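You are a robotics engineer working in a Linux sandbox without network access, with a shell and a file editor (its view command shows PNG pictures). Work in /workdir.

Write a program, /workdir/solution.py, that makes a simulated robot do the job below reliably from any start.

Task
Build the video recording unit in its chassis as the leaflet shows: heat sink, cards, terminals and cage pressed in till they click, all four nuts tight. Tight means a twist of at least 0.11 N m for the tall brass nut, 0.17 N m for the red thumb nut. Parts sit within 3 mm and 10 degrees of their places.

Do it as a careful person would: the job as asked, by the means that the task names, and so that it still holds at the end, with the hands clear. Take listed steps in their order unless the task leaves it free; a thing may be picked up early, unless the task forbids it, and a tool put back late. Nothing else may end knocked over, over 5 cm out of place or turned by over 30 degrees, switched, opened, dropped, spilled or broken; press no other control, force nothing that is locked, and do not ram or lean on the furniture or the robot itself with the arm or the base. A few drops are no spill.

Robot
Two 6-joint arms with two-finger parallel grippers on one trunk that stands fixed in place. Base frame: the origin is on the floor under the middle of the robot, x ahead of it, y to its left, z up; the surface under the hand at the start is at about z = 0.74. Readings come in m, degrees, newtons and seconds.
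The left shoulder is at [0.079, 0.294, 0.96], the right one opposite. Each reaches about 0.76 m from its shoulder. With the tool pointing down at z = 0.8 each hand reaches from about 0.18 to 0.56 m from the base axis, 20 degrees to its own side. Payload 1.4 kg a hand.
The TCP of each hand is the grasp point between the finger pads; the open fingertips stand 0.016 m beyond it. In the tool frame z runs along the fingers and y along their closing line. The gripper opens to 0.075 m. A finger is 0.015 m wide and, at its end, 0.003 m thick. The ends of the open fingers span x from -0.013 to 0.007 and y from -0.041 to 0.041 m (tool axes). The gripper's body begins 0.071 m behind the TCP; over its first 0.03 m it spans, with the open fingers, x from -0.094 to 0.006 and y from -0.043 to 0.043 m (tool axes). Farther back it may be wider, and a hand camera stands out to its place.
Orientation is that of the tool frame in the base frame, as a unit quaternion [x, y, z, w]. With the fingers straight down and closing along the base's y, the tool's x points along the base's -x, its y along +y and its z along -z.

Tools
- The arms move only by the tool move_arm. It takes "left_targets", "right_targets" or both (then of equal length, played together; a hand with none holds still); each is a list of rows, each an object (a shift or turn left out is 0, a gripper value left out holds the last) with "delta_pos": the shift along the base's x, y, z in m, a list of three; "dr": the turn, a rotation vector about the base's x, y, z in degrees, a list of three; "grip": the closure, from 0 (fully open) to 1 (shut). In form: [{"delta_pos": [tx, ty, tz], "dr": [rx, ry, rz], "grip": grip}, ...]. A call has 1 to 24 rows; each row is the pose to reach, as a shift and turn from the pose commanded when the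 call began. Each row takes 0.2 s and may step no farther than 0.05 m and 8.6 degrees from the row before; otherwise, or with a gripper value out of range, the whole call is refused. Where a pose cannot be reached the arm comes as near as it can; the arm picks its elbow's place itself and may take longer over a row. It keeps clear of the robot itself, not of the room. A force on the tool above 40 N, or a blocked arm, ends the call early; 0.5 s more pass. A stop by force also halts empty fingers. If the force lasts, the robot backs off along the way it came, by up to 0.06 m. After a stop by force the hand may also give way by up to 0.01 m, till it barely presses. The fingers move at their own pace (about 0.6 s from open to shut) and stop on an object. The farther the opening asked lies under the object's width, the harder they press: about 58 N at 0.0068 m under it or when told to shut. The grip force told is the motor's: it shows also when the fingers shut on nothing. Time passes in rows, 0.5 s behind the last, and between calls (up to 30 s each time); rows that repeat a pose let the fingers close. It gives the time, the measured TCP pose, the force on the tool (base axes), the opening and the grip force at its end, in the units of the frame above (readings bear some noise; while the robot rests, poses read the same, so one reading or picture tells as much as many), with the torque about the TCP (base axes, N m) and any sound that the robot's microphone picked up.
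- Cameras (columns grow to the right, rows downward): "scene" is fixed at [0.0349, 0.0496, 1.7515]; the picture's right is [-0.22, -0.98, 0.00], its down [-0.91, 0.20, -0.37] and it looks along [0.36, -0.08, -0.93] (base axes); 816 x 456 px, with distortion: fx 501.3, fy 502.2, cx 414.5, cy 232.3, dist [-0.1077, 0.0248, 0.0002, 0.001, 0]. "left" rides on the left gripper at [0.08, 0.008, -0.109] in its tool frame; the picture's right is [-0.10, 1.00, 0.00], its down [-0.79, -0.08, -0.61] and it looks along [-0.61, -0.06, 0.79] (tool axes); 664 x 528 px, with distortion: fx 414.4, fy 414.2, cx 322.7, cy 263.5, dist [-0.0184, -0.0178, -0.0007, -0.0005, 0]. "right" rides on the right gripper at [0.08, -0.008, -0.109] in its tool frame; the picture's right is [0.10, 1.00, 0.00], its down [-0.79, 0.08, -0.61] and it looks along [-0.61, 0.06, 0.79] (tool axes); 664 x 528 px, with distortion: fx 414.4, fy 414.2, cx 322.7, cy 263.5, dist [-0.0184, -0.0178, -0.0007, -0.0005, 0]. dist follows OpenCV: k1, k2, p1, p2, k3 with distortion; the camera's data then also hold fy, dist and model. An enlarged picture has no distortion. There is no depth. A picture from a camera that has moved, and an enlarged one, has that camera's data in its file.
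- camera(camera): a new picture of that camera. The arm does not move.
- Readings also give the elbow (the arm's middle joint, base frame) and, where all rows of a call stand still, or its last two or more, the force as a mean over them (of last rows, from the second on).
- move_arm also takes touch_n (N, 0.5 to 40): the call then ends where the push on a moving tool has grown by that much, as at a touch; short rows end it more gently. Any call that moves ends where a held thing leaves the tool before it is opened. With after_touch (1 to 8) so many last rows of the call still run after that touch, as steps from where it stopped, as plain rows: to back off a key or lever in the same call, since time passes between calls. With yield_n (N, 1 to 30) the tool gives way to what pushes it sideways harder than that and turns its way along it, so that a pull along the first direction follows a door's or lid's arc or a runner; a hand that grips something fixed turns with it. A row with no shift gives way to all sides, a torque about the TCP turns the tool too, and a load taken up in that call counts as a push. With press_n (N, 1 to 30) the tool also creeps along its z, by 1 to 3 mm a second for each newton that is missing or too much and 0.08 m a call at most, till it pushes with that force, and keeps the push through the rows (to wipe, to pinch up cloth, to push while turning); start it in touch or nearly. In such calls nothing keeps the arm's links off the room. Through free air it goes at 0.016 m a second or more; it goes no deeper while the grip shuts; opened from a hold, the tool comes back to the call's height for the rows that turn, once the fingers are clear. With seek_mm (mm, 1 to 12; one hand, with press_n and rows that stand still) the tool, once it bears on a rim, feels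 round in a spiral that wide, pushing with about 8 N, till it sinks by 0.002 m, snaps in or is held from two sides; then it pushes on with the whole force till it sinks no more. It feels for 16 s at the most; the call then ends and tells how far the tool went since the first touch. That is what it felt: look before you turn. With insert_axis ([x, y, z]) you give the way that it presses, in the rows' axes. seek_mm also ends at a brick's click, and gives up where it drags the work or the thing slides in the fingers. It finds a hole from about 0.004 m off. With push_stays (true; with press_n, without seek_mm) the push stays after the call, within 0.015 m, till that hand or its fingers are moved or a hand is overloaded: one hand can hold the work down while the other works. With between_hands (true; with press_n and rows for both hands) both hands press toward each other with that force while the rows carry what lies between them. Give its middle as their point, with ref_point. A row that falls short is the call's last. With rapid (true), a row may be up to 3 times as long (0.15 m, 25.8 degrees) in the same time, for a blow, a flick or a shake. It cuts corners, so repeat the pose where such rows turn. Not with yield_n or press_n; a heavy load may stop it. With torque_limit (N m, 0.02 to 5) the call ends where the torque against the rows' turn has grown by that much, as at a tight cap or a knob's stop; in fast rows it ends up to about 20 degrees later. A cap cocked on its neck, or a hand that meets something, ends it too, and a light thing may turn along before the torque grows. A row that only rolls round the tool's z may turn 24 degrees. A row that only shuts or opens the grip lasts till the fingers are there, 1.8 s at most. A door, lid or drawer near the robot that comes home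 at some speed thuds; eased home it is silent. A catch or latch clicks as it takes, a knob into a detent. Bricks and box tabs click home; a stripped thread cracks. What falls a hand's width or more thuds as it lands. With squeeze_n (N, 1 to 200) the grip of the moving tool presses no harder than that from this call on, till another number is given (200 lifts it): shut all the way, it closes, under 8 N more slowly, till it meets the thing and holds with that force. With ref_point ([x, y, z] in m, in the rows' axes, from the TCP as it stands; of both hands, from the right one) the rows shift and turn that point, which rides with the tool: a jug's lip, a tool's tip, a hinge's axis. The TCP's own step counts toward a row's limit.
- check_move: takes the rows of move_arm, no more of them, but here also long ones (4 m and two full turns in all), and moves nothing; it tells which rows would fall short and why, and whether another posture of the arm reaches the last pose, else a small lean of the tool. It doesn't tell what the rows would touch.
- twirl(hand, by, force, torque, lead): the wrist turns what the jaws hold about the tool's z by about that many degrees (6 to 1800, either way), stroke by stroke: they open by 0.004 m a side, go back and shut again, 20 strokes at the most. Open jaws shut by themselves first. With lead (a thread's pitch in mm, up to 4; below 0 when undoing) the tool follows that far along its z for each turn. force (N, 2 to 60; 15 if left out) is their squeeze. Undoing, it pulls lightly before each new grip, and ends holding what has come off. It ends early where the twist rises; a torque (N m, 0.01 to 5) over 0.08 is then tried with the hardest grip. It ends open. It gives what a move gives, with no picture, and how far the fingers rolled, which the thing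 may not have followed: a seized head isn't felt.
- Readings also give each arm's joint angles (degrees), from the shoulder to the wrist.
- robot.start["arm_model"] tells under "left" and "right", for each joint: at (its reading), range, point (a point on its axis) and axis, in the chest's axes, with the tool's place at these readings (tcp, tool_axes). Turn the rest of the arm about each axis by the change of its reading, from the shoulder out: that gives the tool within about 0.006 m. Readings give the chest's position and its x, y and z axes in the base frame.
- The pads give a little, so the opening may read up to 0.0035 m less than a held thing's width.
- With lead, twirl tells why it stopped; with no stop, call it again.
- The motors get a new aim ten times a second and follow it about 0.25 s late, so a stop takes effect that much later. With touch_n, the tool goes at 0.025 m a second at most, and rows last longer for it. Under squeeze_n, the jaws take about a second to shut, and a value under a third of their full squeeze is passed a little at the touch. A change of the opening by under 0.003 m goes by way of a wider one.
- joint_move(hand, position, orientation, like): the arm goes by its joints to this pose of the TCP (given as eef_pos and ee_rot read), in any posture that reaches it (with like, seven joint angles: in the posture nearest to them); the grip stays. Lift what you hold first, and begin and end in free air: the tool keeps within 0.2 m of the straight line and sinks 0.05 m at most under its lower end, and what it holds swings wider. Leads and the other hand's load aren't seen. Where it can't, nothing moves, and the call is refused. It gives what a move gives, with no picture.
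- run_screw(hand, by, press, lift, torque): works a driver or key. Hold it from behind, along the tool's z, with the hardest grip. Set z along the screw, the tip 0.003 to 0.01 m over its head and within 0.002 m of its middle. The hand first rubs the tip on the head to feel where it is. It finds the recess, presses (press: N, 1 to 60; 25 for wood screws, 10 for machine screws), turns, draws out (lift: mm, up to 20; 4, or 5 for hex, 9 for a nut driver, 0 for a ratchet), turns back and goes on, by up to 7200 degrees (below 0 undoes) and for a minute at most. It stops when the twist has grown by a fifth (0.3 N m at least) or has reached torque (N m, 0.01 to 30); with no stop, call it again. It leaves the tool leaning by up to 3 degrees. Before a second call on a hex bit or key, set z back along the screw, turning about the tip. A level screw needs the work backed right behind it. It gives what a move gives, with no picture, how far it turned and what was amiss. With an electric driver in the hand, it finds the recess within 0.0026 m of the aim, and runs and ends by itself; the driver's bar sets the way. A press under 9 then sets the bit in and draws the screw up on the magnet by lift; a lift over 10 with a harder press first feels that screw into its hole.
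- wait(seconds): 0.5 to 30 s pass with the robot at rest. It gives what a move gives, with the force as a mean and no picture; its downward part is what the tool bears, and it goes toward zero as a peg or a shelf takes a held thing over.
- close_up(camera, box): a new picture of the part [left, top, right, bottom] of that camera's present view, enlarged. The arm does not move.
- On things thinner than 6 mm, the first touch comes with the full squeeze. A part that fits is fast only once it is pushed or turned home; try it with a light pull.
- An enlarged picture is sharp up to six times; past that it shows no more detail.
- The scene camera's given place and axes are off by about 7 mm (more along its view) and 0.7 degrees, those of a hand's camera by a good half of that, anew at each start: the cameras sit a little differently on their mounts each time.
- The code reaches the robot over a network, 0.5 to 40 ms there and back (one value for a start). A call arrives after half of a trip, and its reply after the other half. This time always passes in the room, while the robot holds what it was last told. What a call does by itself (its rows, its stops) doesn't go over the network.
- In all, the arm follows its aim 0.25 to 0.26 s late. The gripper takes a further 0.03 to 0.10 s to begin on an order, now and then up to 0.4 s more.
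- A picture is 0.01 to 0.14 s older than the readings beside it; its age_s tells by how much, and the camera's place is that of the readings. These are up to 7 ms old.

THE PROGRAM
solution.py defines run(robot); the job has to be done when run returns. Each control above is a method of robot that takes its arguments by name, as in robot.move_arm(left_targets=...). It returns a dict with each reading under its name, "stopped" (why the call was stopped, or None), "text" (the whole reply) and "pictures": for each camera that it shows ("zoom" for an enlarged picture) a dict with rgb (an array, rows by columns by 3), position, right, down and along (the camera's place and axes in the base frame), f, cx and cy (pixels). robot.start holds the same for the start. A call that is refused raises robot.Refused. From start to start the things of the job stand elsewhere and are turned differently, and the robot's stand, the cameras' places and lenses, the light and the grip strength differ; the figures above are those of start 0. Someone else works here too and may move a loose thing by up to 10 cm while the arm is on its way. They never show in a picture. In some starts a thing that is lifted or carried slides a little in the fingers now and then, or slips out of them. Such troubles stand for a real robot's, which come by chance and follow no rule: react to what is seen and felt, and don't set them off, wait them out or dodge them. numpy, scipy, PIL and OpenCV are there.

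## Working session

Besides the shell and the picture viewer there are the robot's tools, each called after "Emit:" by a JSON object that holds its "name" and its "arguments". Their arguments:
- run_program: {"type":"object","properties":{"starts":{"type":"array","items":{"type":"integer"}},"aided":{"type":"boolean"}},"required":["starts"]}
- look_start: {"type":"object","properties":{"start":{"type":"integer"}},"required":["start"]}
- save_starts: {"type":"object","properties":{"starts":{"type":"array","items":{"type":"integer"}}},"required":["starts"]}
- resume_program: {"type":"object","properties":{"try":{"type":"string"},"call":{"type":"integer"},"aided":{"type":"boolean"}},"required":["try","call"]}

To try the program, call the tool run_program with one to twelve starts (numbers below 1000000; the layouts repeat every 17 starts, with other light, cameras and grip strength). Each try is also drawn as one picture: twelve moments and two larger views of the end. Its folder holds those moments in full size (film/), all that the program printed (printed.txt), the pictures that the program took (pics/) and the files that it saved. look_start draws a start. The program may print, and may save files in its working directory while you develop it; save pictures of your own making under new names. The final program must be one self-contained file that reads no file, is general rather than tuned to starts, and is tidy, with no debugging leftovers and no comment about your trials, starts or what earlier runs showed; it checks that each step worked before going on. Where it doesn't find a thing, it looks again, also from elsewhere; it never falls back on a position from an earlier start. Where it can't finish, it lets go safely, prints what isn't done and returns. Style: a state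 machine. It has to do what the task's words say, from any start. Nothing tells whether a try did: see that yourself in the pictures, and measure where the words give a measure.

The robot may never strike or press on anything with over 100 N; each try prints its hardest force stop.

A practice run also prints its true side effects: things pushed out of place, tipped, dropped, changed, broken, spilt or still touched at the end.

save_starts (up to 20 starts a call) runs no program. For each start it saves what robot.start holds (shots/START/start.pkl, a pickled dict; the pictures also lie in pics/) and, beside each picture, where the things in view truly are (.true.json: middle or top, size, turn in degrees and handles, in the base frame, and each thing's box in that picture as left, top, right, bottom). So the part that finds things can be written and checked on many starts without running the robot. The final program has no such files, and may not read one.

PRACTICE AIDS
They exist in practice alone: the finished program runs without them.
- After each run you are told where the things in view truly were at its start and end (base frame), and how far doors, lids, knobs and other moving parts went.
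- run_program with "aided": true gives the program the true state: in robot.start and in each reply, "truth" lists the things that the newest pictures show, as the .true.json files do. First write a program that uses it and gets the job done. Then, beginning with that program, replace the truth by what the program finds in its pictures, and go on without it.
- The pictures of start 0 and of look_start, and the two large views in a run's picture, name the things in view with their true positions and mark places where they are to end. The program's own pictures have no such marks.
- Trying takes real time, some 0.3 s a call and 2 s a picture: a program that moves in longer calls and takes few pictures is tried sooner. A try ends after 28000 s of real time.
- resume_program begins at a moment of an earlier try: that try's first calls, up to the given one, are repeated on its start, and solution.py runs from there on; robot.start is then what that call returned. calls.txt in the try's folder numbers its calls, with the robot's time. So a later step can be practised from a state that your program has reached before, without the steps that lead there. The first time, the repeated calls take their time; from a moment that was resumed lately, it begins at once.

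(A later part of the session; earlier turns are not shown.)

View /workdir/runs/031_start109/pics/480_zoom.png

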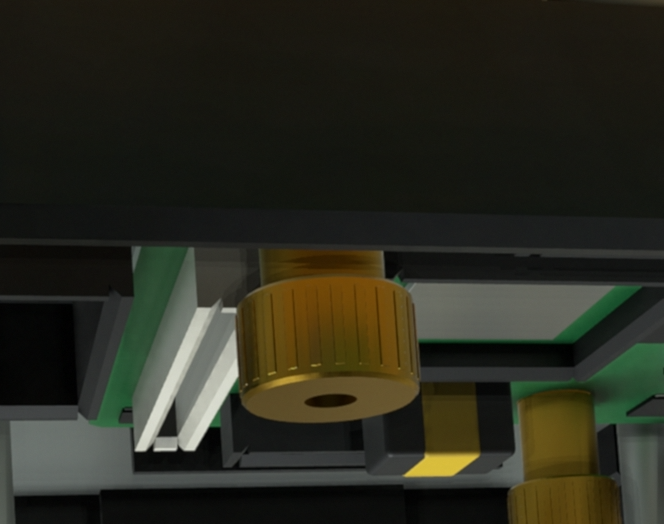

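View /workdir/runs/031_start110/film.png

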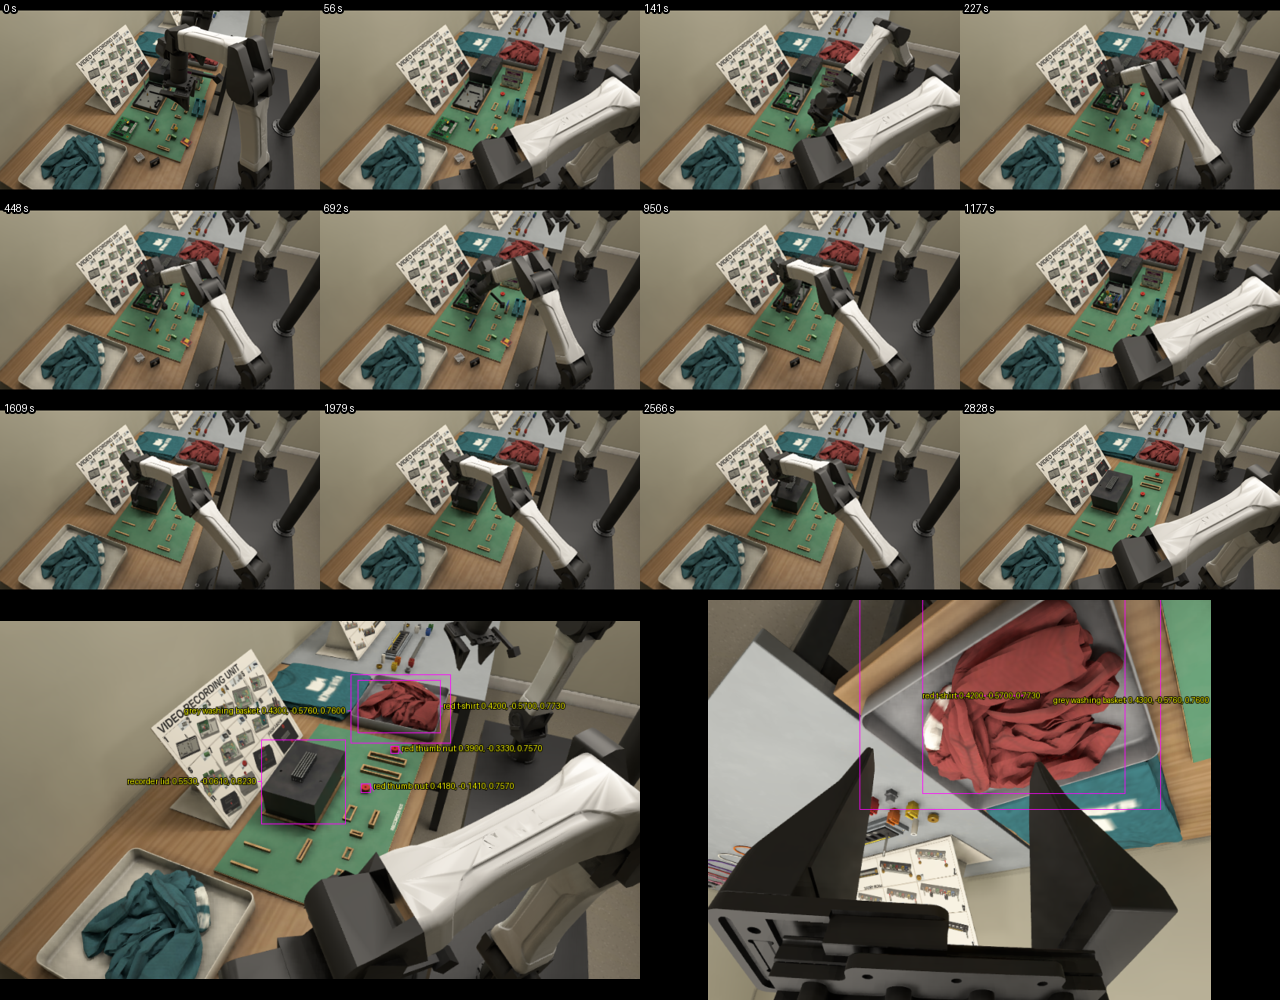

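```bash
cd /workdir; uptime; cat src/i_search.py; cat tmp/r4.py; cat dev/off.py
```

```text
 06:38:18 up 13:54,  0 users,  load average: 0.14, 0.15, 0.76

# ---------------------------------------------------------------------------------------------- finding the parts

CELLS, SHIFTS, FINE, SPINS = 10, 8, 4, 24
HALF_TURN = [np.eye(3), spin(180 * Z)]
SYMMETRIES = {"heat sink": HALF_TURN, "power card": HALF_TURN, "memory card": HALF_TURN, "filter": HALF_TURN,
              "terminal": HALF_TURN, "cage": HALF_TURN, "disk": HALF_TURN, "coin cell": HALF_TURN,
              "fan": [R @ spin(a * X) for R in HALF_TURN for a in (0, 90, 180, 270)]}
ROUND = {"brass nut": Z, "red nut": Z, "coin cell": Y}
ALWAYS_UPRIGHT = ("board", "lid")


def facing(direction):
    """A rotation whose z axis is the given direction."""
    return spin(swing(Z, direction))


def sight_lines(kind):
    """Directions from which a part looks different (its own frame)."""
    if kind in ROUND:
        return [spin(a * X) @ Z for a in range(0, 181, 12)]
    k = np.arange(170) + 0.5
    z = 1 - 2 * k / len(k)
    lines = np.c_[np.sqrt(1 - z * z)[:, None] * np.c_[np.cos(2.39996 * k), np.sin(2.39996 * k)], z]
    merit = np.array([lines @ R.T @ (0.3, 0.5, 0.8) for R in SYMMETRIES.get(kind, HALF_TURN[:1])])
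    return lines[(merit[0] > merit.max(0) - 0.12) & ((z > 0.2) | (kind not in ALWAYS_UPRIGHT))]


@functools.lru_cache(3)
def templates(kind):
    """Rotations of a part relative to a camera, and for each the edges and colours that it shows, cell by cell."""
    model, side = MODELS[kind], 2 * CELLS + 3
    cell, distance = model.radius / CELLS, max(280, 4 * model.radius)
    grid = np.array([(u, v, 0) for u in np.arange(-CELLS, CELLS, 0.7) for v in np.arange(-CELLS, CELLS, 0.7)])
    rotations, blocks = [], []
    turns = np.array([spin(a * Z) for a in np.arange(SPINS) * 360 / SPINS])
    for line in sight_lines(kind):
        R, eye = facing(-line), model.middle + distance * line
        p, t = model.outline(eye)
        keep = ~model.hides(eye, p)
        p, t = (p[keep] - model.middle) @ R, t[keep] @ R
        names = model.colours_seen(eye, model.middle + cell * grid @ R.T)
        places = np.vstack([p * distance / (distance + p[:, 2:]) / cell, grid[names != ""]])
        weights = np.r_[np.hypot(t[:, 0], t[:, 1]) * model.step / cell, np.full(len(places) - len(p), 0.49)]
        normals = np.arctan2(t[:, 0], -t[:, 1]) / np.pi + 2 * np.arange(SPINS)[:, None] / SPINS
        planes = np.c_[np.round(normals * DIRECTIONS).astype(int) % DIRECTIONS,
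                       np.tile([DIRECTIONS + COLOURS.index(n) for n in names[names != ""]], (SPINS, 1))]
        u, v = np.clip(np.round(places @ turns[:, :2].transpose(0, 2, 1)).astype(int) + CELLS + 1, 0, side - 1).T
        rows = np.broadcast_to(np.arange(SPINS)[:, None], planes.shape)
        block_ = sparse.csr_matrix((np.tile(weights, SPINS).astype(np.float32),
                                    (rows.ravel(), ((planes * side + v.T) * side + u.T).ravel())),
                                   (SPINS, (DIRECTIONS + len(COLOURS)) * side * side))
        block_.data = np.minimum(block_.data, np.where(block_.indices < DIRECTIONS * side * side, 1, 2)).astype(np.float32)
        blocks.append(block_)
        rotations.append(turns @ R.T)
    return np.vstack(rotations), sparse.vstack(blocks).tocsr()


def hidden(view, pixels, covers, depth):
    """Which pixels are outside the picture or show one of the covers nearer than depth."""
    eye, ends = view.T[:3, 3], view.T[:3, 3] + depth * view.rays(pixels)
    result = ~view.inside(pixels, 0)
    for model, T in covers:
        result |= model.hides(apply(inv(T), eye), apply(inv(T), ends), model.halo)
    return result


def rough_poses(kind, view, place, covers, white, count):
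    """The poses near a place that best explain the edges and colours there, whichever way up."""
    model, eye = MODELS[kind], view.T[:3, 3]
    cell, distance, side = model.radius / CELLS, np.linalg.norm(place - eye), 2 * (CELLS + SHIFTS) + 3
    R = view.T[:3, :3] @ facing(view.T[:3, :3].T @ (place - eye))
    patch_ = view.redrawn(R, FINE * distance / cell, FINE * side)
    J = patch_.tensor(0)
    planes = [edge_strength(J, k * np.pi / DIRECTIONS) for k in range(DIRECTIONS)]
    planes = [cv2.dilate(p, np.ones((5, 5))) for p in planes]
    planes = np.dstack([p - 0.15 - 0.5 * cv2.blur(p, (31, 31)) for p in planes] + [COLOUR_WEIGHT * colour_odds(patch_.rgb, white)])
    planes = planes.reshape(side, FINE, side, FINE, -1).mean((1, 3))
    centres = FINE * np.stack(np.meshgrid(np.arange(side), np.arange(side)), -1).reshape(-1, 2) + (FINE - 1) / 2
    pixels = view.pixels(eye + 100 * patch_.rays(centres))
    planes[hidden(view, pixels, covers, (place - eye) @ view.T[:3, 2]).reshape(side, side)] = 0
    windows = np.lib.stride_tricks.sliding_window_view(planes.transpose(2, 0, 1), (2 * SHIFTS + 1,) * 2, (1, 2))
    rotations, matrix = templates(kind)
    scores = matrix @ windows.reshape(-1, (2 * SHIFTS + 1) ** 2).astype(np.float32)
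    rotations, best = R @ rotations, scores.max(1)
    lean = np.degrees(np.arccos(np.clip(np.abs(rotations[:, 2]).max(1), 0, 1)))
    merit = best - 0.004 * best.max() * np.maximum(lean - 8, 0)
    if kind in ALWAYS_UPRIGHT:
        merit[rotations[:, 2, 2] < 0.85] = -np.inf
    poses = []
    while len(poses) < count and np.isfinite(merit.max()):
        k = merit.argmax()
        dv, du = np.divmod(scores[k].argmax(), 2 * SHIFTS + 1)
        middle = place + cell * R @ (du - SHIFTS, dv - SHIFTS, 0)
        poses.append(pose(middle - rotations[k] @ model.middle, rotations[k]))
        merit[likeness(kind, rotations, rotations[k]) < 22] = -np.inf
    return poses


def likeness(kind, rotations, R):
    """The angle between each of a stack of rotations and R, apart from turns that leave the part the same."""
    twins = np.array([R @ S for S in SYMMETRIES.get(kind, HALF_TURN[:1])])
    if kind in ROUND:
        cosines = (rotations @ ROUND[kind]) @ (twins @ ROUND[kind]).T
    else:
        cosines = (np.einsum("...ij,kij->...k", rotations, twins) - 1) / 2
    return np.degrees(np.arccos(np.clip(cosines.max(-1), -1, 1)))


def lowered(model, T, way, base):
    """The pose moved along a direction till the part touches the mat, the table or a level base."""
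    for _ in range(3):
        points = apply(T, model.skin)
        T = shifted(T, -way / way[2] * np.percentile(points[:, 2] - np.maximum(ground(points), base), 1))
    return T


def levelled(kind, T):
    """The nearest pose in which the part lies square, and the angle to it."""
    model, up = MODELS[kind], T[2, :3]
    ups = [sign * axis for axis in np.eye(3) for sign in (1, -1)]
    if kind in ROUND:
        ups = [ROUND[kind], -ROUND[kind], unit(up - (up @ ROUND[kind]) * ROUND[kind] + 1e-9 * X)]
    turn = swing(T[:3, :3] @ max(ups, key=lambda axis: axis @ up), Z)
    return turned(T, turn, apply(T, model.middle)), np.linalg.norm(turn)


def colour_match(model, T, view, covers, white):
    """The mean odds of the model's colours where it shows, and that area in squared radii and as a share."""
    eye, middle = view.T[:3, 3], apply(T, model.middle)
    steps = np.linspace(-1, 1, 41) * model.radius
    points = middle + np.stack(np.meshgrid(steps, steps, [0]), -1).reshape(-1, 3) @ facing(middle - eye).T
    names = model.colours_seen(apply(inv(T), eye), apply(inv(T), points))
    pixels = view.pixels(points[names != ""])
    shown = ~hidden(view, pixels, covers, (middle - eye) @ view.T[:3, 2])
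    if shown.sum() < 10:
        return 0.0, 0.0, 0.0
    u, v = np.round(pixels[shown]).astype(int).T
    odds = colour_odds(view.smooth()[v, u][None], white)[0]
    odds = odds[np.arange(len(u)), [COLOURS.index(n) for n in names[names != ""][shown]]]
    return float(odds.mean()), len(u) / 400, float(shown.mean())


def judged(model, found, view, covers, white):
    """Adds to a fit how well the colours agree, which share of the part shows, and a merit to compare fits by."""
    found.colour, area, found.shown = colour_match(model, found.T, view, covers, white)
    length = found.count * model.step / model.radius * max(len(model.edges()[0]) / 750, 1)
    found.merit = CELLS * (found.score - 0.3) * length + COLOUR_WEIGHT * CELLS ** 2 * found.colour * area
    return found


def blurs_for(model):
    return tuple(np.geomspace(model.radius / CELLS, max(0.22, model.radius / 150), 5))


def refined(kind, view, T, covers, white, base, near=0):
    """Fits a part that lies loose, square on the ground if the picture allows that."""
    model, eye = MODELS[kind], view.T[:3, 3]
    blurs = blurs_for(model)[near:]
    T = lowered(model, T, apply(T, model.middle) - eye, base)
    found = fit(model, [view], T, trust((10, 10, 3), 15), blurs, covers, most=250)
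    square, lean = levelled(kind, found.T)
    if lean < 25:
        square = lowered(model, square, apply(square, model.middle) - eye, base)
        prior = trust((5, 5, 3 if base > 0 else 0.5), (0.4, 0.4, 10))
        square = fit(model, [view], square, prior, blurs[2 * (lean < 4):], covers, most=250)
        found = square if square.score > found.score - 0.03 else found
    return judged(model, found, view, covers, white)


def retilted(kind, view, T, covers, white, base):
    """Fits of a part that is tilted otherwise than at T, for long parallel edges may match at a wrong tilt."""
    model, middle = MODELS[kind], apply(T, MODELS[kind].middle)
    axes, way = facing(middle - view.T[:3, 3]), middle - view.T[:3, 3]
    turns = itertools.product(range(-24, 25, 8), range(-24, 25, 8), (-5, 0, 5))
    poses = [lowered(model, turned(T, axes @ turn, middle), way, base) for turn in turns]
    return [refined(kind, view, start, covers, white, base, 2)
            for _, start in slide(model, view, poses, 0.4 * model.radius, model.radius / 30, covers)[:5]]


def confirmed(model, view, T, covers, white):
    """Fits a part closely to a pose that is already well known."""
    return judged(model, fit(model, [view], T, trust(1.5, 2), blurs_for(model)[2:], covers), view, covers, white)


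def right_way_round(view, T, covers):
    """The lid's pose or the same turned by half, whichever has the holes where the picture shows them."""
    def holes(T):
        p, t = along(MODELS["lid"].marks, 0.7)
        pixels, normals = image_normals(view, apply(T, p), t @ T[:3, :3].T)
        shown = ~hidden(view, pixels, covers, np.linalg.norm(apply(T, p[0]) - view.T[:3, 3]) - 30)
        shade = shades(view.rgb).mean(2)
        contrasts = []
        for ring_ in np.split(np.arange(len(p)), 2):
            if shown[ring_].all():
                (u, v), r = pixels[ring_].mean(0).round().astype(int), int(np.ptp(pixels[ring_], axis=0).max()) + 1
                around = shade[max(v - r, 0):v + r + 1, max(u - r, 0):u + r + 1]
                contrasts.append(np.abs(cv2.blur(around, (r // 3 + 1,) * 2) - np.median(around)).max())
        return min(contrasts, default=0.2)

    return max((T, T @ pose(R=HALF_TURN[1])), key=holes)


def convincing(found):
    return found.score > 0.64 and found.colour > 0.05 and found.shown > 0.55 and found.score + 0.3 * found.colour > 0.8


def recognise(kind, view, place, covers, white, known=None, base=TABLE_Z):
    """The best fit of a part near a place. A known pose that still fits is only refined."""
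    model, fits = MODELS[kind], []
    if kind == "board" and np.linalg.norm((place - RAILS)[:2]) < 45:
        base = RAILS[2]
    if known is not None:
        fits = [refined(kind, view, known, covers, white, base)]
        if fits[0].score > (0.78 if kind == "heat sink" else 0.7) and fits[0].colour > 0.05:
            return fits[0]
        best = max(fits[0], confirmed(model, view, known, covers, white), key=lambda found: found.score)
        if best.score > 0.6 and best.colour > 0.5 and gap(best.T, known, model.middle)[0] < 5:
            return best
    fits += [refined(kind, view, T, covers, white, base) for T in rough_poses(kind, view, place, covers, white, 7)]
    best = max(fits, key=lambda found: found.merit)
    for start in sorted(fits, key=lambda found: -found.merit)[:4]:
        if kind == "heat sink" and 0.3 < best.score < 0.78 and best.colour > 0.2 and best.shown > 0.5:
            best = max([best] + retilted(kind, view, start.T, covers, white, base), key=lambda found: found.merit)
    if kind == "disk" and best.T[2, 2] < -0.5:
        best.T = turned(best.T, 180 * best.T[:3, 0], apply(best.T, model.middle))
    if kind == "lid" and (known is None or gap(best.T, known)[0] > 8 or gap(best.T, known)[1] % 175 > 10):
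        best.T = right_way_round(view, best.T, covers)
    elif kind == "lid" and gap(best.T, known)[1] > 90:
        best.T = best.T @ pose(R=HALF_TURN[1])
    return best
import sys; sys.path.insert(0,'/workdir/dev')
from pic import *
from dbg import sheet
run=sys.argv[1];I=index(run)
ims=[np.array(Image.open(I[int(n)][:-4]+'png').convert('RGB')) for n in sys.argv[2].split(',')]
sheet(ims,'/workdir/tmp/a.png',int(sys.argv[3]),int(sys.argv[4]))
import sys,time,json,os; sys.path.insert(0,'/workdir/dev')
import runner
from runner import *
globals().update({k:v for k,v in S.__dict__.items() if not k.startswith('_') and k!='run'})
S.debug=lambda *a:print(*a);S.snap=S.trace=lambda *a:None
from data import KIND,verdict
def truth(n):
    seen={}
    for c in ['scene','left','right']:
        for t in json.load(open(f'/workdir/shots/{n%17}/pics/000_{c}.true.json'))['things']: seen[(t['name'],tuple(t['centre']))]=t
    T=list(seen.values());K=np.array(next(t for t in T if t['name']=='dust filter')['centre'])*1000+(195,-17.85,0);K[2]=750
    return T,K
```

```bash
cd /workdir; awk '$2>1150 && $2<1650' runs/031_start110/calls.txt | awk '{printf "%s:%s:%s ", $1,int($2),substr($4,1,4)}' | fold -w 220; echo; ls runs/031_start110/pics | grep png | tr '\n' ' ' | sed 's/.png//g' | fold -w 220 | tail -30
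```

```text
681:1150:move 682:1151:wait 683:1154:move 684:1154:came 685:1154:clos 686:1156:move 687:1157:wait 688:1157:came 689:1157:clos 690:1159:move 691:1160:move 692:1161:move 693:1162:wait 694:1162:came 695:1162:clos 696:1164:m
ove 697:1165:wait 698:1165:move 699:1167:move 700:1168:wait 701:1169:move 702:1170:wait 703:1170:came 704:1170:clos 705:1177:move 706:1182:move 707:1182:came 708:1182:clos 709:1184:move 710:1185:move 711:1186:move 712:11
88:move 713:1189:move 714:1190:move 715:1191:wait 716:1196:move 717:1196:came 718:1196:clos 719:1198:move 720:1199:move 721:1200:wait 722:1200:came 723:1200:clos 724:1203:move 725:1204:wait 726:1205:move 727:1205:move 72
8:1206:wait 729:1206:came 730:1207:clos 731:1208:move 732:1209:wait 733:1210:move 734:1211:wait 735:1212:move 736:1213:move 737:1214:move 738:1218:move 739:1218:came 740:1218:clos 741:1220:move 742:1221:move 743:1222:mov
e 744:1224:move 745:1224:move 746:1226:move 747:1227:wait 748:1228:move 749:1231:move 750:1232:wait 751:1233:wait 752:1234:wait 753:1234:came 754:1234:clos 755:1237:move 756:1238:wait 757:1239:move 758:1240:move 759:1241
:wait 760:1241:came 761:1241:clos 762:1243:move 763:1244:wait 764:1246:move 765:1247:move 766:1248:wait 767:1248:came 768:1248:clos 769:1249:move 770:1250:move 771:1251:move 772:1252:move 773:1252:came 774:1252:clos 775:
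1255:move 776:1256:wait 777:1257:wait 778:1257:came 779:1257:clos 780:1260:move 781:1261:move 782:1262:wait 783:1264:move 784:1265:move 785:1265:move 786:1266:move 787:1268:move 788:1269:wait 789:1270:move 790:1273:move 
791:1274:wait 792:1274:came 793:1274:clos 794:1275:move 795:1276:wait 796:1278:move 797:1279:wait 798:1279:came 799:1279:clos 800:1281:move 801:1282:wait 802:1283:move 803:1284:move 804:1284:came 805:1284:clos 806:1286:m
ove 807:1287:move 808:1288:move 809:1289:move 810:1289:came 811:1289:clos 812:1296:move 813:1296:came 814:1296:clos 815:1305:move 816:1306:move 817:1306:came 818:1306:clos 819:1307:move 820:1308:move 821:1310:move 822:13
11:wait 823:1312:move 824:1313:move 825:1314:move 826:1316:move 827:1317:wait 828:1318:move 829:1324:move 830:1325:move 831:1326:wait 832:1326:came 833:1326:clos 834:1328:move 835:1329:move 836:1329:came 837:1329:clos 83
8:1331:move 839:1332:wait 840:1333:move 841:1334:move 842:1336:move 843:1337:move 844:1338:move 845:1341:move 846:1347:move 847:1348:wait 848:1348:came 849:1348:clos 850:1349:move 851:1350:move 852:1352:move 853:1353:mov
e 854:1354:move 855:1355:move 856:1356:move 857:1357:wait 858:1359:move 859:1360:wait 860:1363:move 861:1364:wait 862:1365:wait 863:1365:came 864:1365:clos 865:1368:move 866:1369:move 867:1370:wait 868:1371:move 869:1371
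:came 870:1371:clos 871:1373:move 872:1374:wait 873:1375:move 874:1376:wait 875:1376:came 876:1376:clos 877:1382:move 878:1383:move 879:1384:move 880:1385:wait 881:1385:came 882:1385:clos 883:1390:move 884:1393:move 885:
1394:wait 886:1395:move 887:1396:wait 888:1397:move 889:1399:wait 890:1399:came 891:1399:clos 892:1400:move 893:1401:wait 894:1402:move 895:1403:move 896:1404:wait 897:1405:move 898:1405:came 899:1405:clos 900:1411:move 
901:1411:came 902:1411:clos 903:1416:move 904:1416:came 905:1416:clos 906:1424:move 907:1425:wait 908:1425:came 909:1425:clos 910:1427:move 911:1428:move 912:1430:move 913:1431:move 914:1432:move 915:1433:wait 916:1434:m
ove 917:1435:wait 918:1436:wait 919:1439:move 920:1440:wait 921:1441:wait 922:1441:came 923:1441:clos 924:1443:move 925:1444:wait 926:1445:move 927:1446:wait 928:1447:move 929:1448:wait 930:1448:came 931:1448:clos 932:14
51:move 933:1452:wait 934:1453:move 935:1454:wait 936:1454:came 937:1454:clos 938:1459:move 939:1460:move 940:1461:move 941:1462:wait 942:1462:came 943:1462:clos 944:1468:move 945:1471:move 946:1472:wait 947:1473:move 94
8:1474:wait 949:1475:move 950:1476:wait 951:1476:came 952:1476:clos 953:1478:move 954:1479:wait 955:1480:move 956:1481:move 957:1482:move 958:1483:move 959:1483:came 960:1483:clos 961:1488:move 962:1488:came 963:1488:clo
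s 964:1493:move 965:1493:came 966:1494:clos 967:1501:move 968:1502:wait 969:1502:came 970:1502:clos 971:1504:move 972:1505:move 973:1506:move 974:1508:move 975:1509:wait 976:1510:move 977:1511:wait 978:1512:move 979:1513
:move 980:1514:wait 981:1515:move 982:1516:wait 983:1518:move 984:1519:wait 985:1519:came 986:1519:clos 987:1522:move 988:1524:move 989:1525:move 990:1525:came 991:1525:clos 992:1527:move 993:1528:wait 994:1529:move 995:
1530:wait 996:1530:came 997:1530:clos 998:1536:move 999:1537:move 1000:1538:move 1001:1539:wait 1002:1539:came 1003:1539:clos 1004:1545:move 1005:1547:move 1006:1548:wait 1007:1550:move 1008:1551:wait 1009:1552:move 1010
:1553:wait 1011:1553:came 1012:1553:clos 1013:1554:move 1014:1555:wait 1015:1556:move 1016:1557:move 1017:1558:wait 1018:1559:move 1019:1559:came 1020:1559:clos 1021:1562:move 1022:1562:came 1023:1562:clos 1024:1567:move
 1025:1567:came 1026:1567:clos 1027:1576:move 1028:1577:wait 1029:1577:came 1030:1578:clos 1031:1579:move 1032:1580:move 1033:1581:move 1034:1582:move 1035:1583:move 1036:1584:move 1037:1585:move 1038:1586:wait 1039:1588
:move 1040:1589:wait 1041:1591:move 1042:1591:came 1043:1591:clos 1044:1592:wait 1045:1593:wait 1046:1593:clos 1047:1596:move 1048:1596:move 1049:1597:move 1050:1597:came 1051:1597:clos 1052:1600:move 1053:1601:wait 1054
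:1601:move 1055:1602:wait 1056:1602:came 1057:1602:clos 1058:1608:move 1059:1609:move 1060:1610:move 1061:1611:wait 1062:1611:came 1063:1611:clos 1064:1617:move 1065:1619:move 1066:1620:wait 1067:1622:move 1068:1623:wait
 1069:1624:move 1070:1625:wait 1071:1625:came 1072:1625:clos 1073:1626:move 1074:1627:wait 1075:1628:move 1076:1630:move 1077:1631:move 1078:1631:move 1079:1631:came 1080:1631:clos 1081:1636:move 1082:1637:wait 1083:1637
:came 1084:1637:clos 1085:1643:move 1086:1644:wait 1087:1644:came 1088:1644:clos 
000_left 000_right 000_scene 004_zoom 006_zoom 008_left 011_left 013_left 014_zoom 015_zoom 017_zoom 018_zoom 019_zoom 020_zoom 022_zoom 023_zoom 025_left 026_zoom 028_zoom 029_zoom 030_zoom 031_zoom 034_left 035_zoom 03
7_left 039_left 040_zoom 043_left 044_zoom 046_left 050_zoom 052_zoom 055_right 057_right 060_right 061_zoom 064_right 066_right 067_zoom 070_right 075_left 076_zoom 090_left 091_zoom 093_left 094_zoom 1004_left 1005_zoo
m 100_left 1013_left 1014_zoom 101_zoom 1021_left 1022_zoom 1024_left 1025_zoom 1027_left 1028_zoom 1031_left 1032_zoom 1047_left 1048_zoom 1053_left 1054_zoom 1059_left 1060_zoom 1065_left 1066_zoom 1074_left 1075_zoom 
1082_left 1083_zoom 1085_left 1086_zoom 1088_left 1089_zoom 1092_left 1093_zoom 1105_left 1106_zoom 1109_zoom 110_left 1113_left 1114_zoom 1119_left 111_zoom 1120_zoom 1126_left 1127_zoom 1135_left 1136_zoom 1143_left 11
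44_zoom 1147_left 1148_zoom 1151_left 1152_zoom 1154_left 1155_zoom 115_right 116_zoom 1171_left 1172_zoom 1176_left 1177_zoom 1182_left 1183_zoom 1188_left 1189_zoom 1197_left 1198_zoom 1201_left 1202_zoom 1204_left 120
5_zoom 1208_left 1209_zoom 1219_left 1220_zoom 1226_left 1227_zoom 1232_left 1233_zoom 1238_left 1239_zoom 1247_left 1248_zoom 1255_left 1256_zoom 1258_left 1259_zoom 1261_left 1262_zoom 1265_left 1266_zoom 127_right 128
0_left 1281_zoom 1285_left 1286_zoom 128_zoom 1291_left 1292_zoom 1297_left 1298_zoom 1304_left 1305_zoom 1307_left 1308_zoom 130_right 1312_left 1313_zoom 1316_left 1317_zoom 131_zoom 1335_left 1336_zoom 1347_left 1348_
zoom 1353_left 1354_zoom 1360_left 1361_zoom 1366_left 1367_zoom 1374_left 1375_zoom 137_right 1382_left 1383_zoom 1385_left 1386_zoom 1389_left 138_zoom 1390_zoom 1392_left 1393_zoom 1410_left 1411_zoom 1422_left 1423_z
oom 1428_left 1429_zoom 1434_left 1435_zoom 1441_left 1442_zoom 1451_left 1452_zoom 1458_left 1459_zoom 1463_left 1464_zoom 1466_left 1467_zoom 1469_left 1470_zoom 1486_left 1487_zoom 1491_left 1492_zoom 1497_left 1498_z
oom 149_right 1503_left 1504_zoom 150_zoom 1512_left 1513_zoom 1520_left 1521_zoom 1523_left 1524_zoom 1527_left 1528_zoom 1530_left 1531_zoom 1547_left 1548_zoom 154_left 1554_left 1555_zoom 155_zoom 1560_left 1561_zoom
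 1566_left 1567_zoom 1574_left 1575_zoom 1582_left 1583_zoom 1586_left 1587_zoom 1589_left 1590_zoom 1593_left 1594_zoom 1610_left 1611_zoom 1616_left 1617_zoom 1623_left 1624_zoom 1630_left 1631_zoom 1639_left 1640_zoom
 1642_left 1643_zoom 1646_left 1647_zoom 1650_left 1651_zoom 1666_left 1667_zoom 1671_left 1672_zoom 1677_left 1678_zoom 1683_left 1684_zoom 1691_left 1692_zoom 1694_left 1695_zoom 1698_left 1699_zoom 1701_left 1702_zoom
 1714_left 1715_zoom 1725_left 1726_zoom 1731_left 1732_zoom 1737_left 1738_zoom 1743_left 1744_zoom 1752_left 1753_zoom 1760_left 1761_zoom 1763_left 1764_zoom 1767_left 1768_zoom 1771_left 1772_zoom 1784_left 1785_zoom
 1788_zoom 1792_left 1793_zoom 1798_left 1799_zoom 1804_left 1805_zoom 1813_left 1814_zoom 1816_left 1817_zoom 1820_left 1821_zoom 1824_left 1825_zoom 1841_left 1842_zoom 1851_left 1852_zoom 1858_left 1859_zoom 1864_left
 1865_zoom 1871_left 1872_zoom 1879_left 1880_zoom 1882_left 1883_zoom 1887_left 1888_zoom 1890_left 1891_zoom 1902_left 1903_zoom 1907_left 1908_zoom 1912_left 1913_zoom 1918_left 1919_zoom 1924_left 1925_zoom 1931_left
 1932_zoom 1934_left 1935_zoom 1938_left 1939_zoom 1943_left 1944_zoom 1958_left 1959_zoom 1970_left 1971_zoom 1975_left 1976_zoom 1981_left 1982_zoom 1987_left 1988_zoom 1995_left 1996_zoom 1998_left 1999_zoom 2001_left
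 2002_zoom 2005_left 2006_zoom 2019_left 2020_zoom 2024_left 2025_zoom 2030_left 2031_zoom 2036_left 2037_zoom 2044_left 2045_zoom 2048_left 2049_zoom 2053_left 2054_zoom 2056_left 2057_zoom 2071_left 2072_zoom 2079_left
 2080_zoom 2085_left 2086_zoom 2091_left 2092_zoom 2100_left 2101_zoom 2103_left 2104_zoom 2107_left 2108_zoom 2111_left 2112_zoom 2126_left 2127_zoom 2133_left 2134_zoom 2140_left 2141_zoom 2146_left 2147_zoom 2154_left
 2155_zoom 2157_left 2158_zoom 2161_left 2162_zoom 333_left 334_zoom 338_left 339_zoom 349_left 350_zoom 354_left 355_zoom 362_left 363_zoom 372_left 373_zoom 376_left 377_zoom 383_left 384_zoom 393_left 394_zoom 397_lef
t 399_zoom 476_left 477_zoom 482_right 483_zoom 492_right 493_zoom 499_right 500_zoom 507_right 508_zoom 511_left 512_zoom 523_left 524_zoom 536_left 537_zoom 547_left 548_zoom 552_left 553_zoom 558_left 559_zoom 563_lef
t 564_zoom 581_left 582_zoom 590_left 591_zoom 597_left 598_zoom 602_left 603_zoom 621_left 622_zoom 634_left 635_zoom 649_left 652_right 654_right 656_right 658_right 659_zoom 663_left 664_zoom 673_left 674_zoom 679_lef
t 680_zoom 687_left 688_zoom 699_left 700_zoom 710_left 711_zoom 717_left 718_zoom 724_left 725_zoom 728_left 729_zoom 741_left 742_zoom 745_left 746_zoom 751_left 752_zoom 760_left 761_zoom 765_right 766_zoom 775_right 
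776_zoom 780_right 781_zoom 787_right 788_zoom 797_right 798_zoom 811_right 812_zoom 819_right 820_zoom 826_right 827_zoom 832_right 833_zoom 837_right 838_zoom 851_right 852_zoom 857_right 858_zoom 863_right 864_zoom 86
9_right 870_zoom 872_right 873_zoom 877_right 878_zoom 892_right 893_zoom 896_right 897_zoom 908_left 909_zoom 923_left 924_zoom 929_left 930_zoom 936_left 937_zoom 942_left 943_zoom 951_left 952_zoom 959_left 960_zoom 9
62_left 963_zoom 965_left 966_zoom 969_left 970_zoom 983_left 984_zoom 992_left 993_zoom 998_left 999_zoom 
```

```bash
cd /workdir; python tmp/r4.py 031_start110 14,15,17,18,19,20,22,23,26,28,29,30,31,35,40,44 4 330 && cp tmp/a.png tmp/a1.png; python tmp/r4.py 031_start110 765,766,775,776,780,781,797,798,811,812,819,820,826,827,832,833 4 330
```

```text
Traceback (most recent call last):
  File "/workdir/tmp/r4.py", line 5, in <module>
    ims=[np.array(Image.open(I[int(n)][:-4]+'png').convert('RGB')) for n in sys.argv[2].split(',')]
                             ~^^^^^^^^
KeyError: 20
Traceback (most recent call last):
  File "/workdir/tmp/r4.py", line 5, in <module>
    ims=[np.array(Image.open(I[int(n)][:-4]+'png').convert('RGB')) for n in sys.argv[2].split(',')]
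                             ~^^^^^^^^
KeyError: 765
```

View /workdir/tmp/a1.png

```text
The path /workdir/tmp/a1.png does not exist. Please provide a valid path.
```

View /workdir/tmp/a.png

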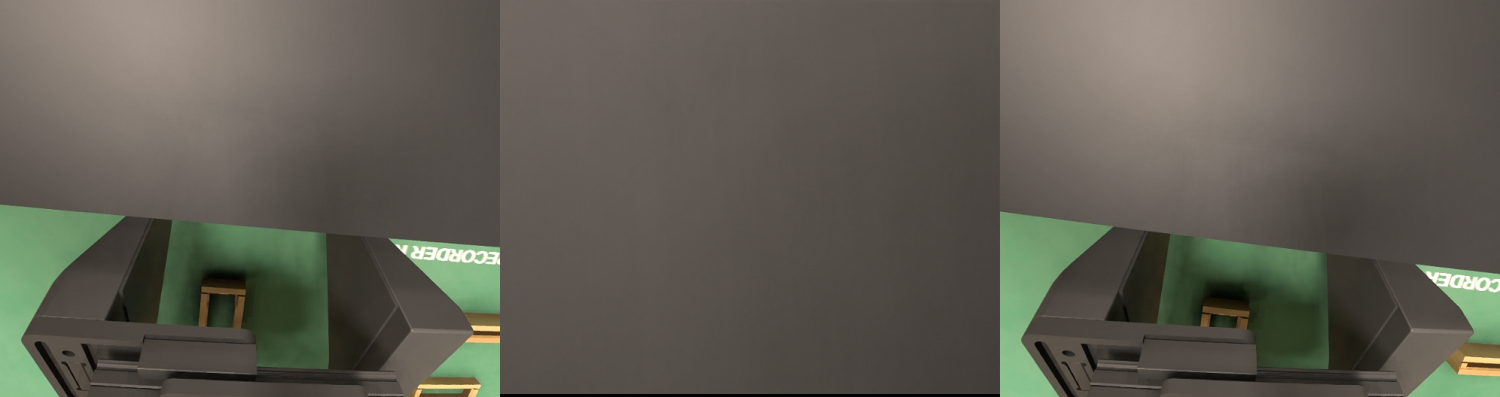

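```bash
cd /workdir; cat > dev/fs.py <<'E'
import sys,glob,cv2,numpy as np
run=sys.argv[1];cols=int(sys.argv[3]);w=int(sys.argv[4]);out=sys.argv[5] if len(sys.argv)>5 else 'a'
files={int(f.split('/')[-1].split('_')[0]):f for f in glob.glob(f'/workdir/runs/{run}/pics/*.png')}
ns=[]
for s in sys.argv[2].split(','):
    if '-' in s:
        kind=''
        if s[-1] in 'zc': kind=s[-1];s=s[:-1]
        a,b=map(int,s.split('-'));ns+=[n for n in sorted(files) if a<=n<=b and (kind=='' or ('zoom' in files[n])==(kind=='z'))]
    else: ns.append(int(s))
h=int(w*528/664);rows=-(-len(ns)//cols);S=np.zeros((rows*h,cols*w,3),np.uint8)
for k,n in enumerate(ns):
    im=cv2.imread(files[n]);s=min(w/im.shape[1],h/im.shape[0]);im=cv2.resize(im,None,fx=s,fy=s,interpolation=cv2.INTER_AREA)[:h,:w]
    cv2.putText(im,files[n].split('/')[-1][:-4],(3,14),0,0.5,(0,255,255),1)
    S[k//cols*h:k//cols*h+im.shape[0],k%cols*w:k%cols*w+im.shape[1]]=im
cv2.imwrite(f'/workdir/tmp/{out}.png',S)
E
python dev/fs.py 031_start110 8-70 6 250 a; python dev/fs.py 031_start110 760-930c 6 250 b
```

```text
(no output)
```

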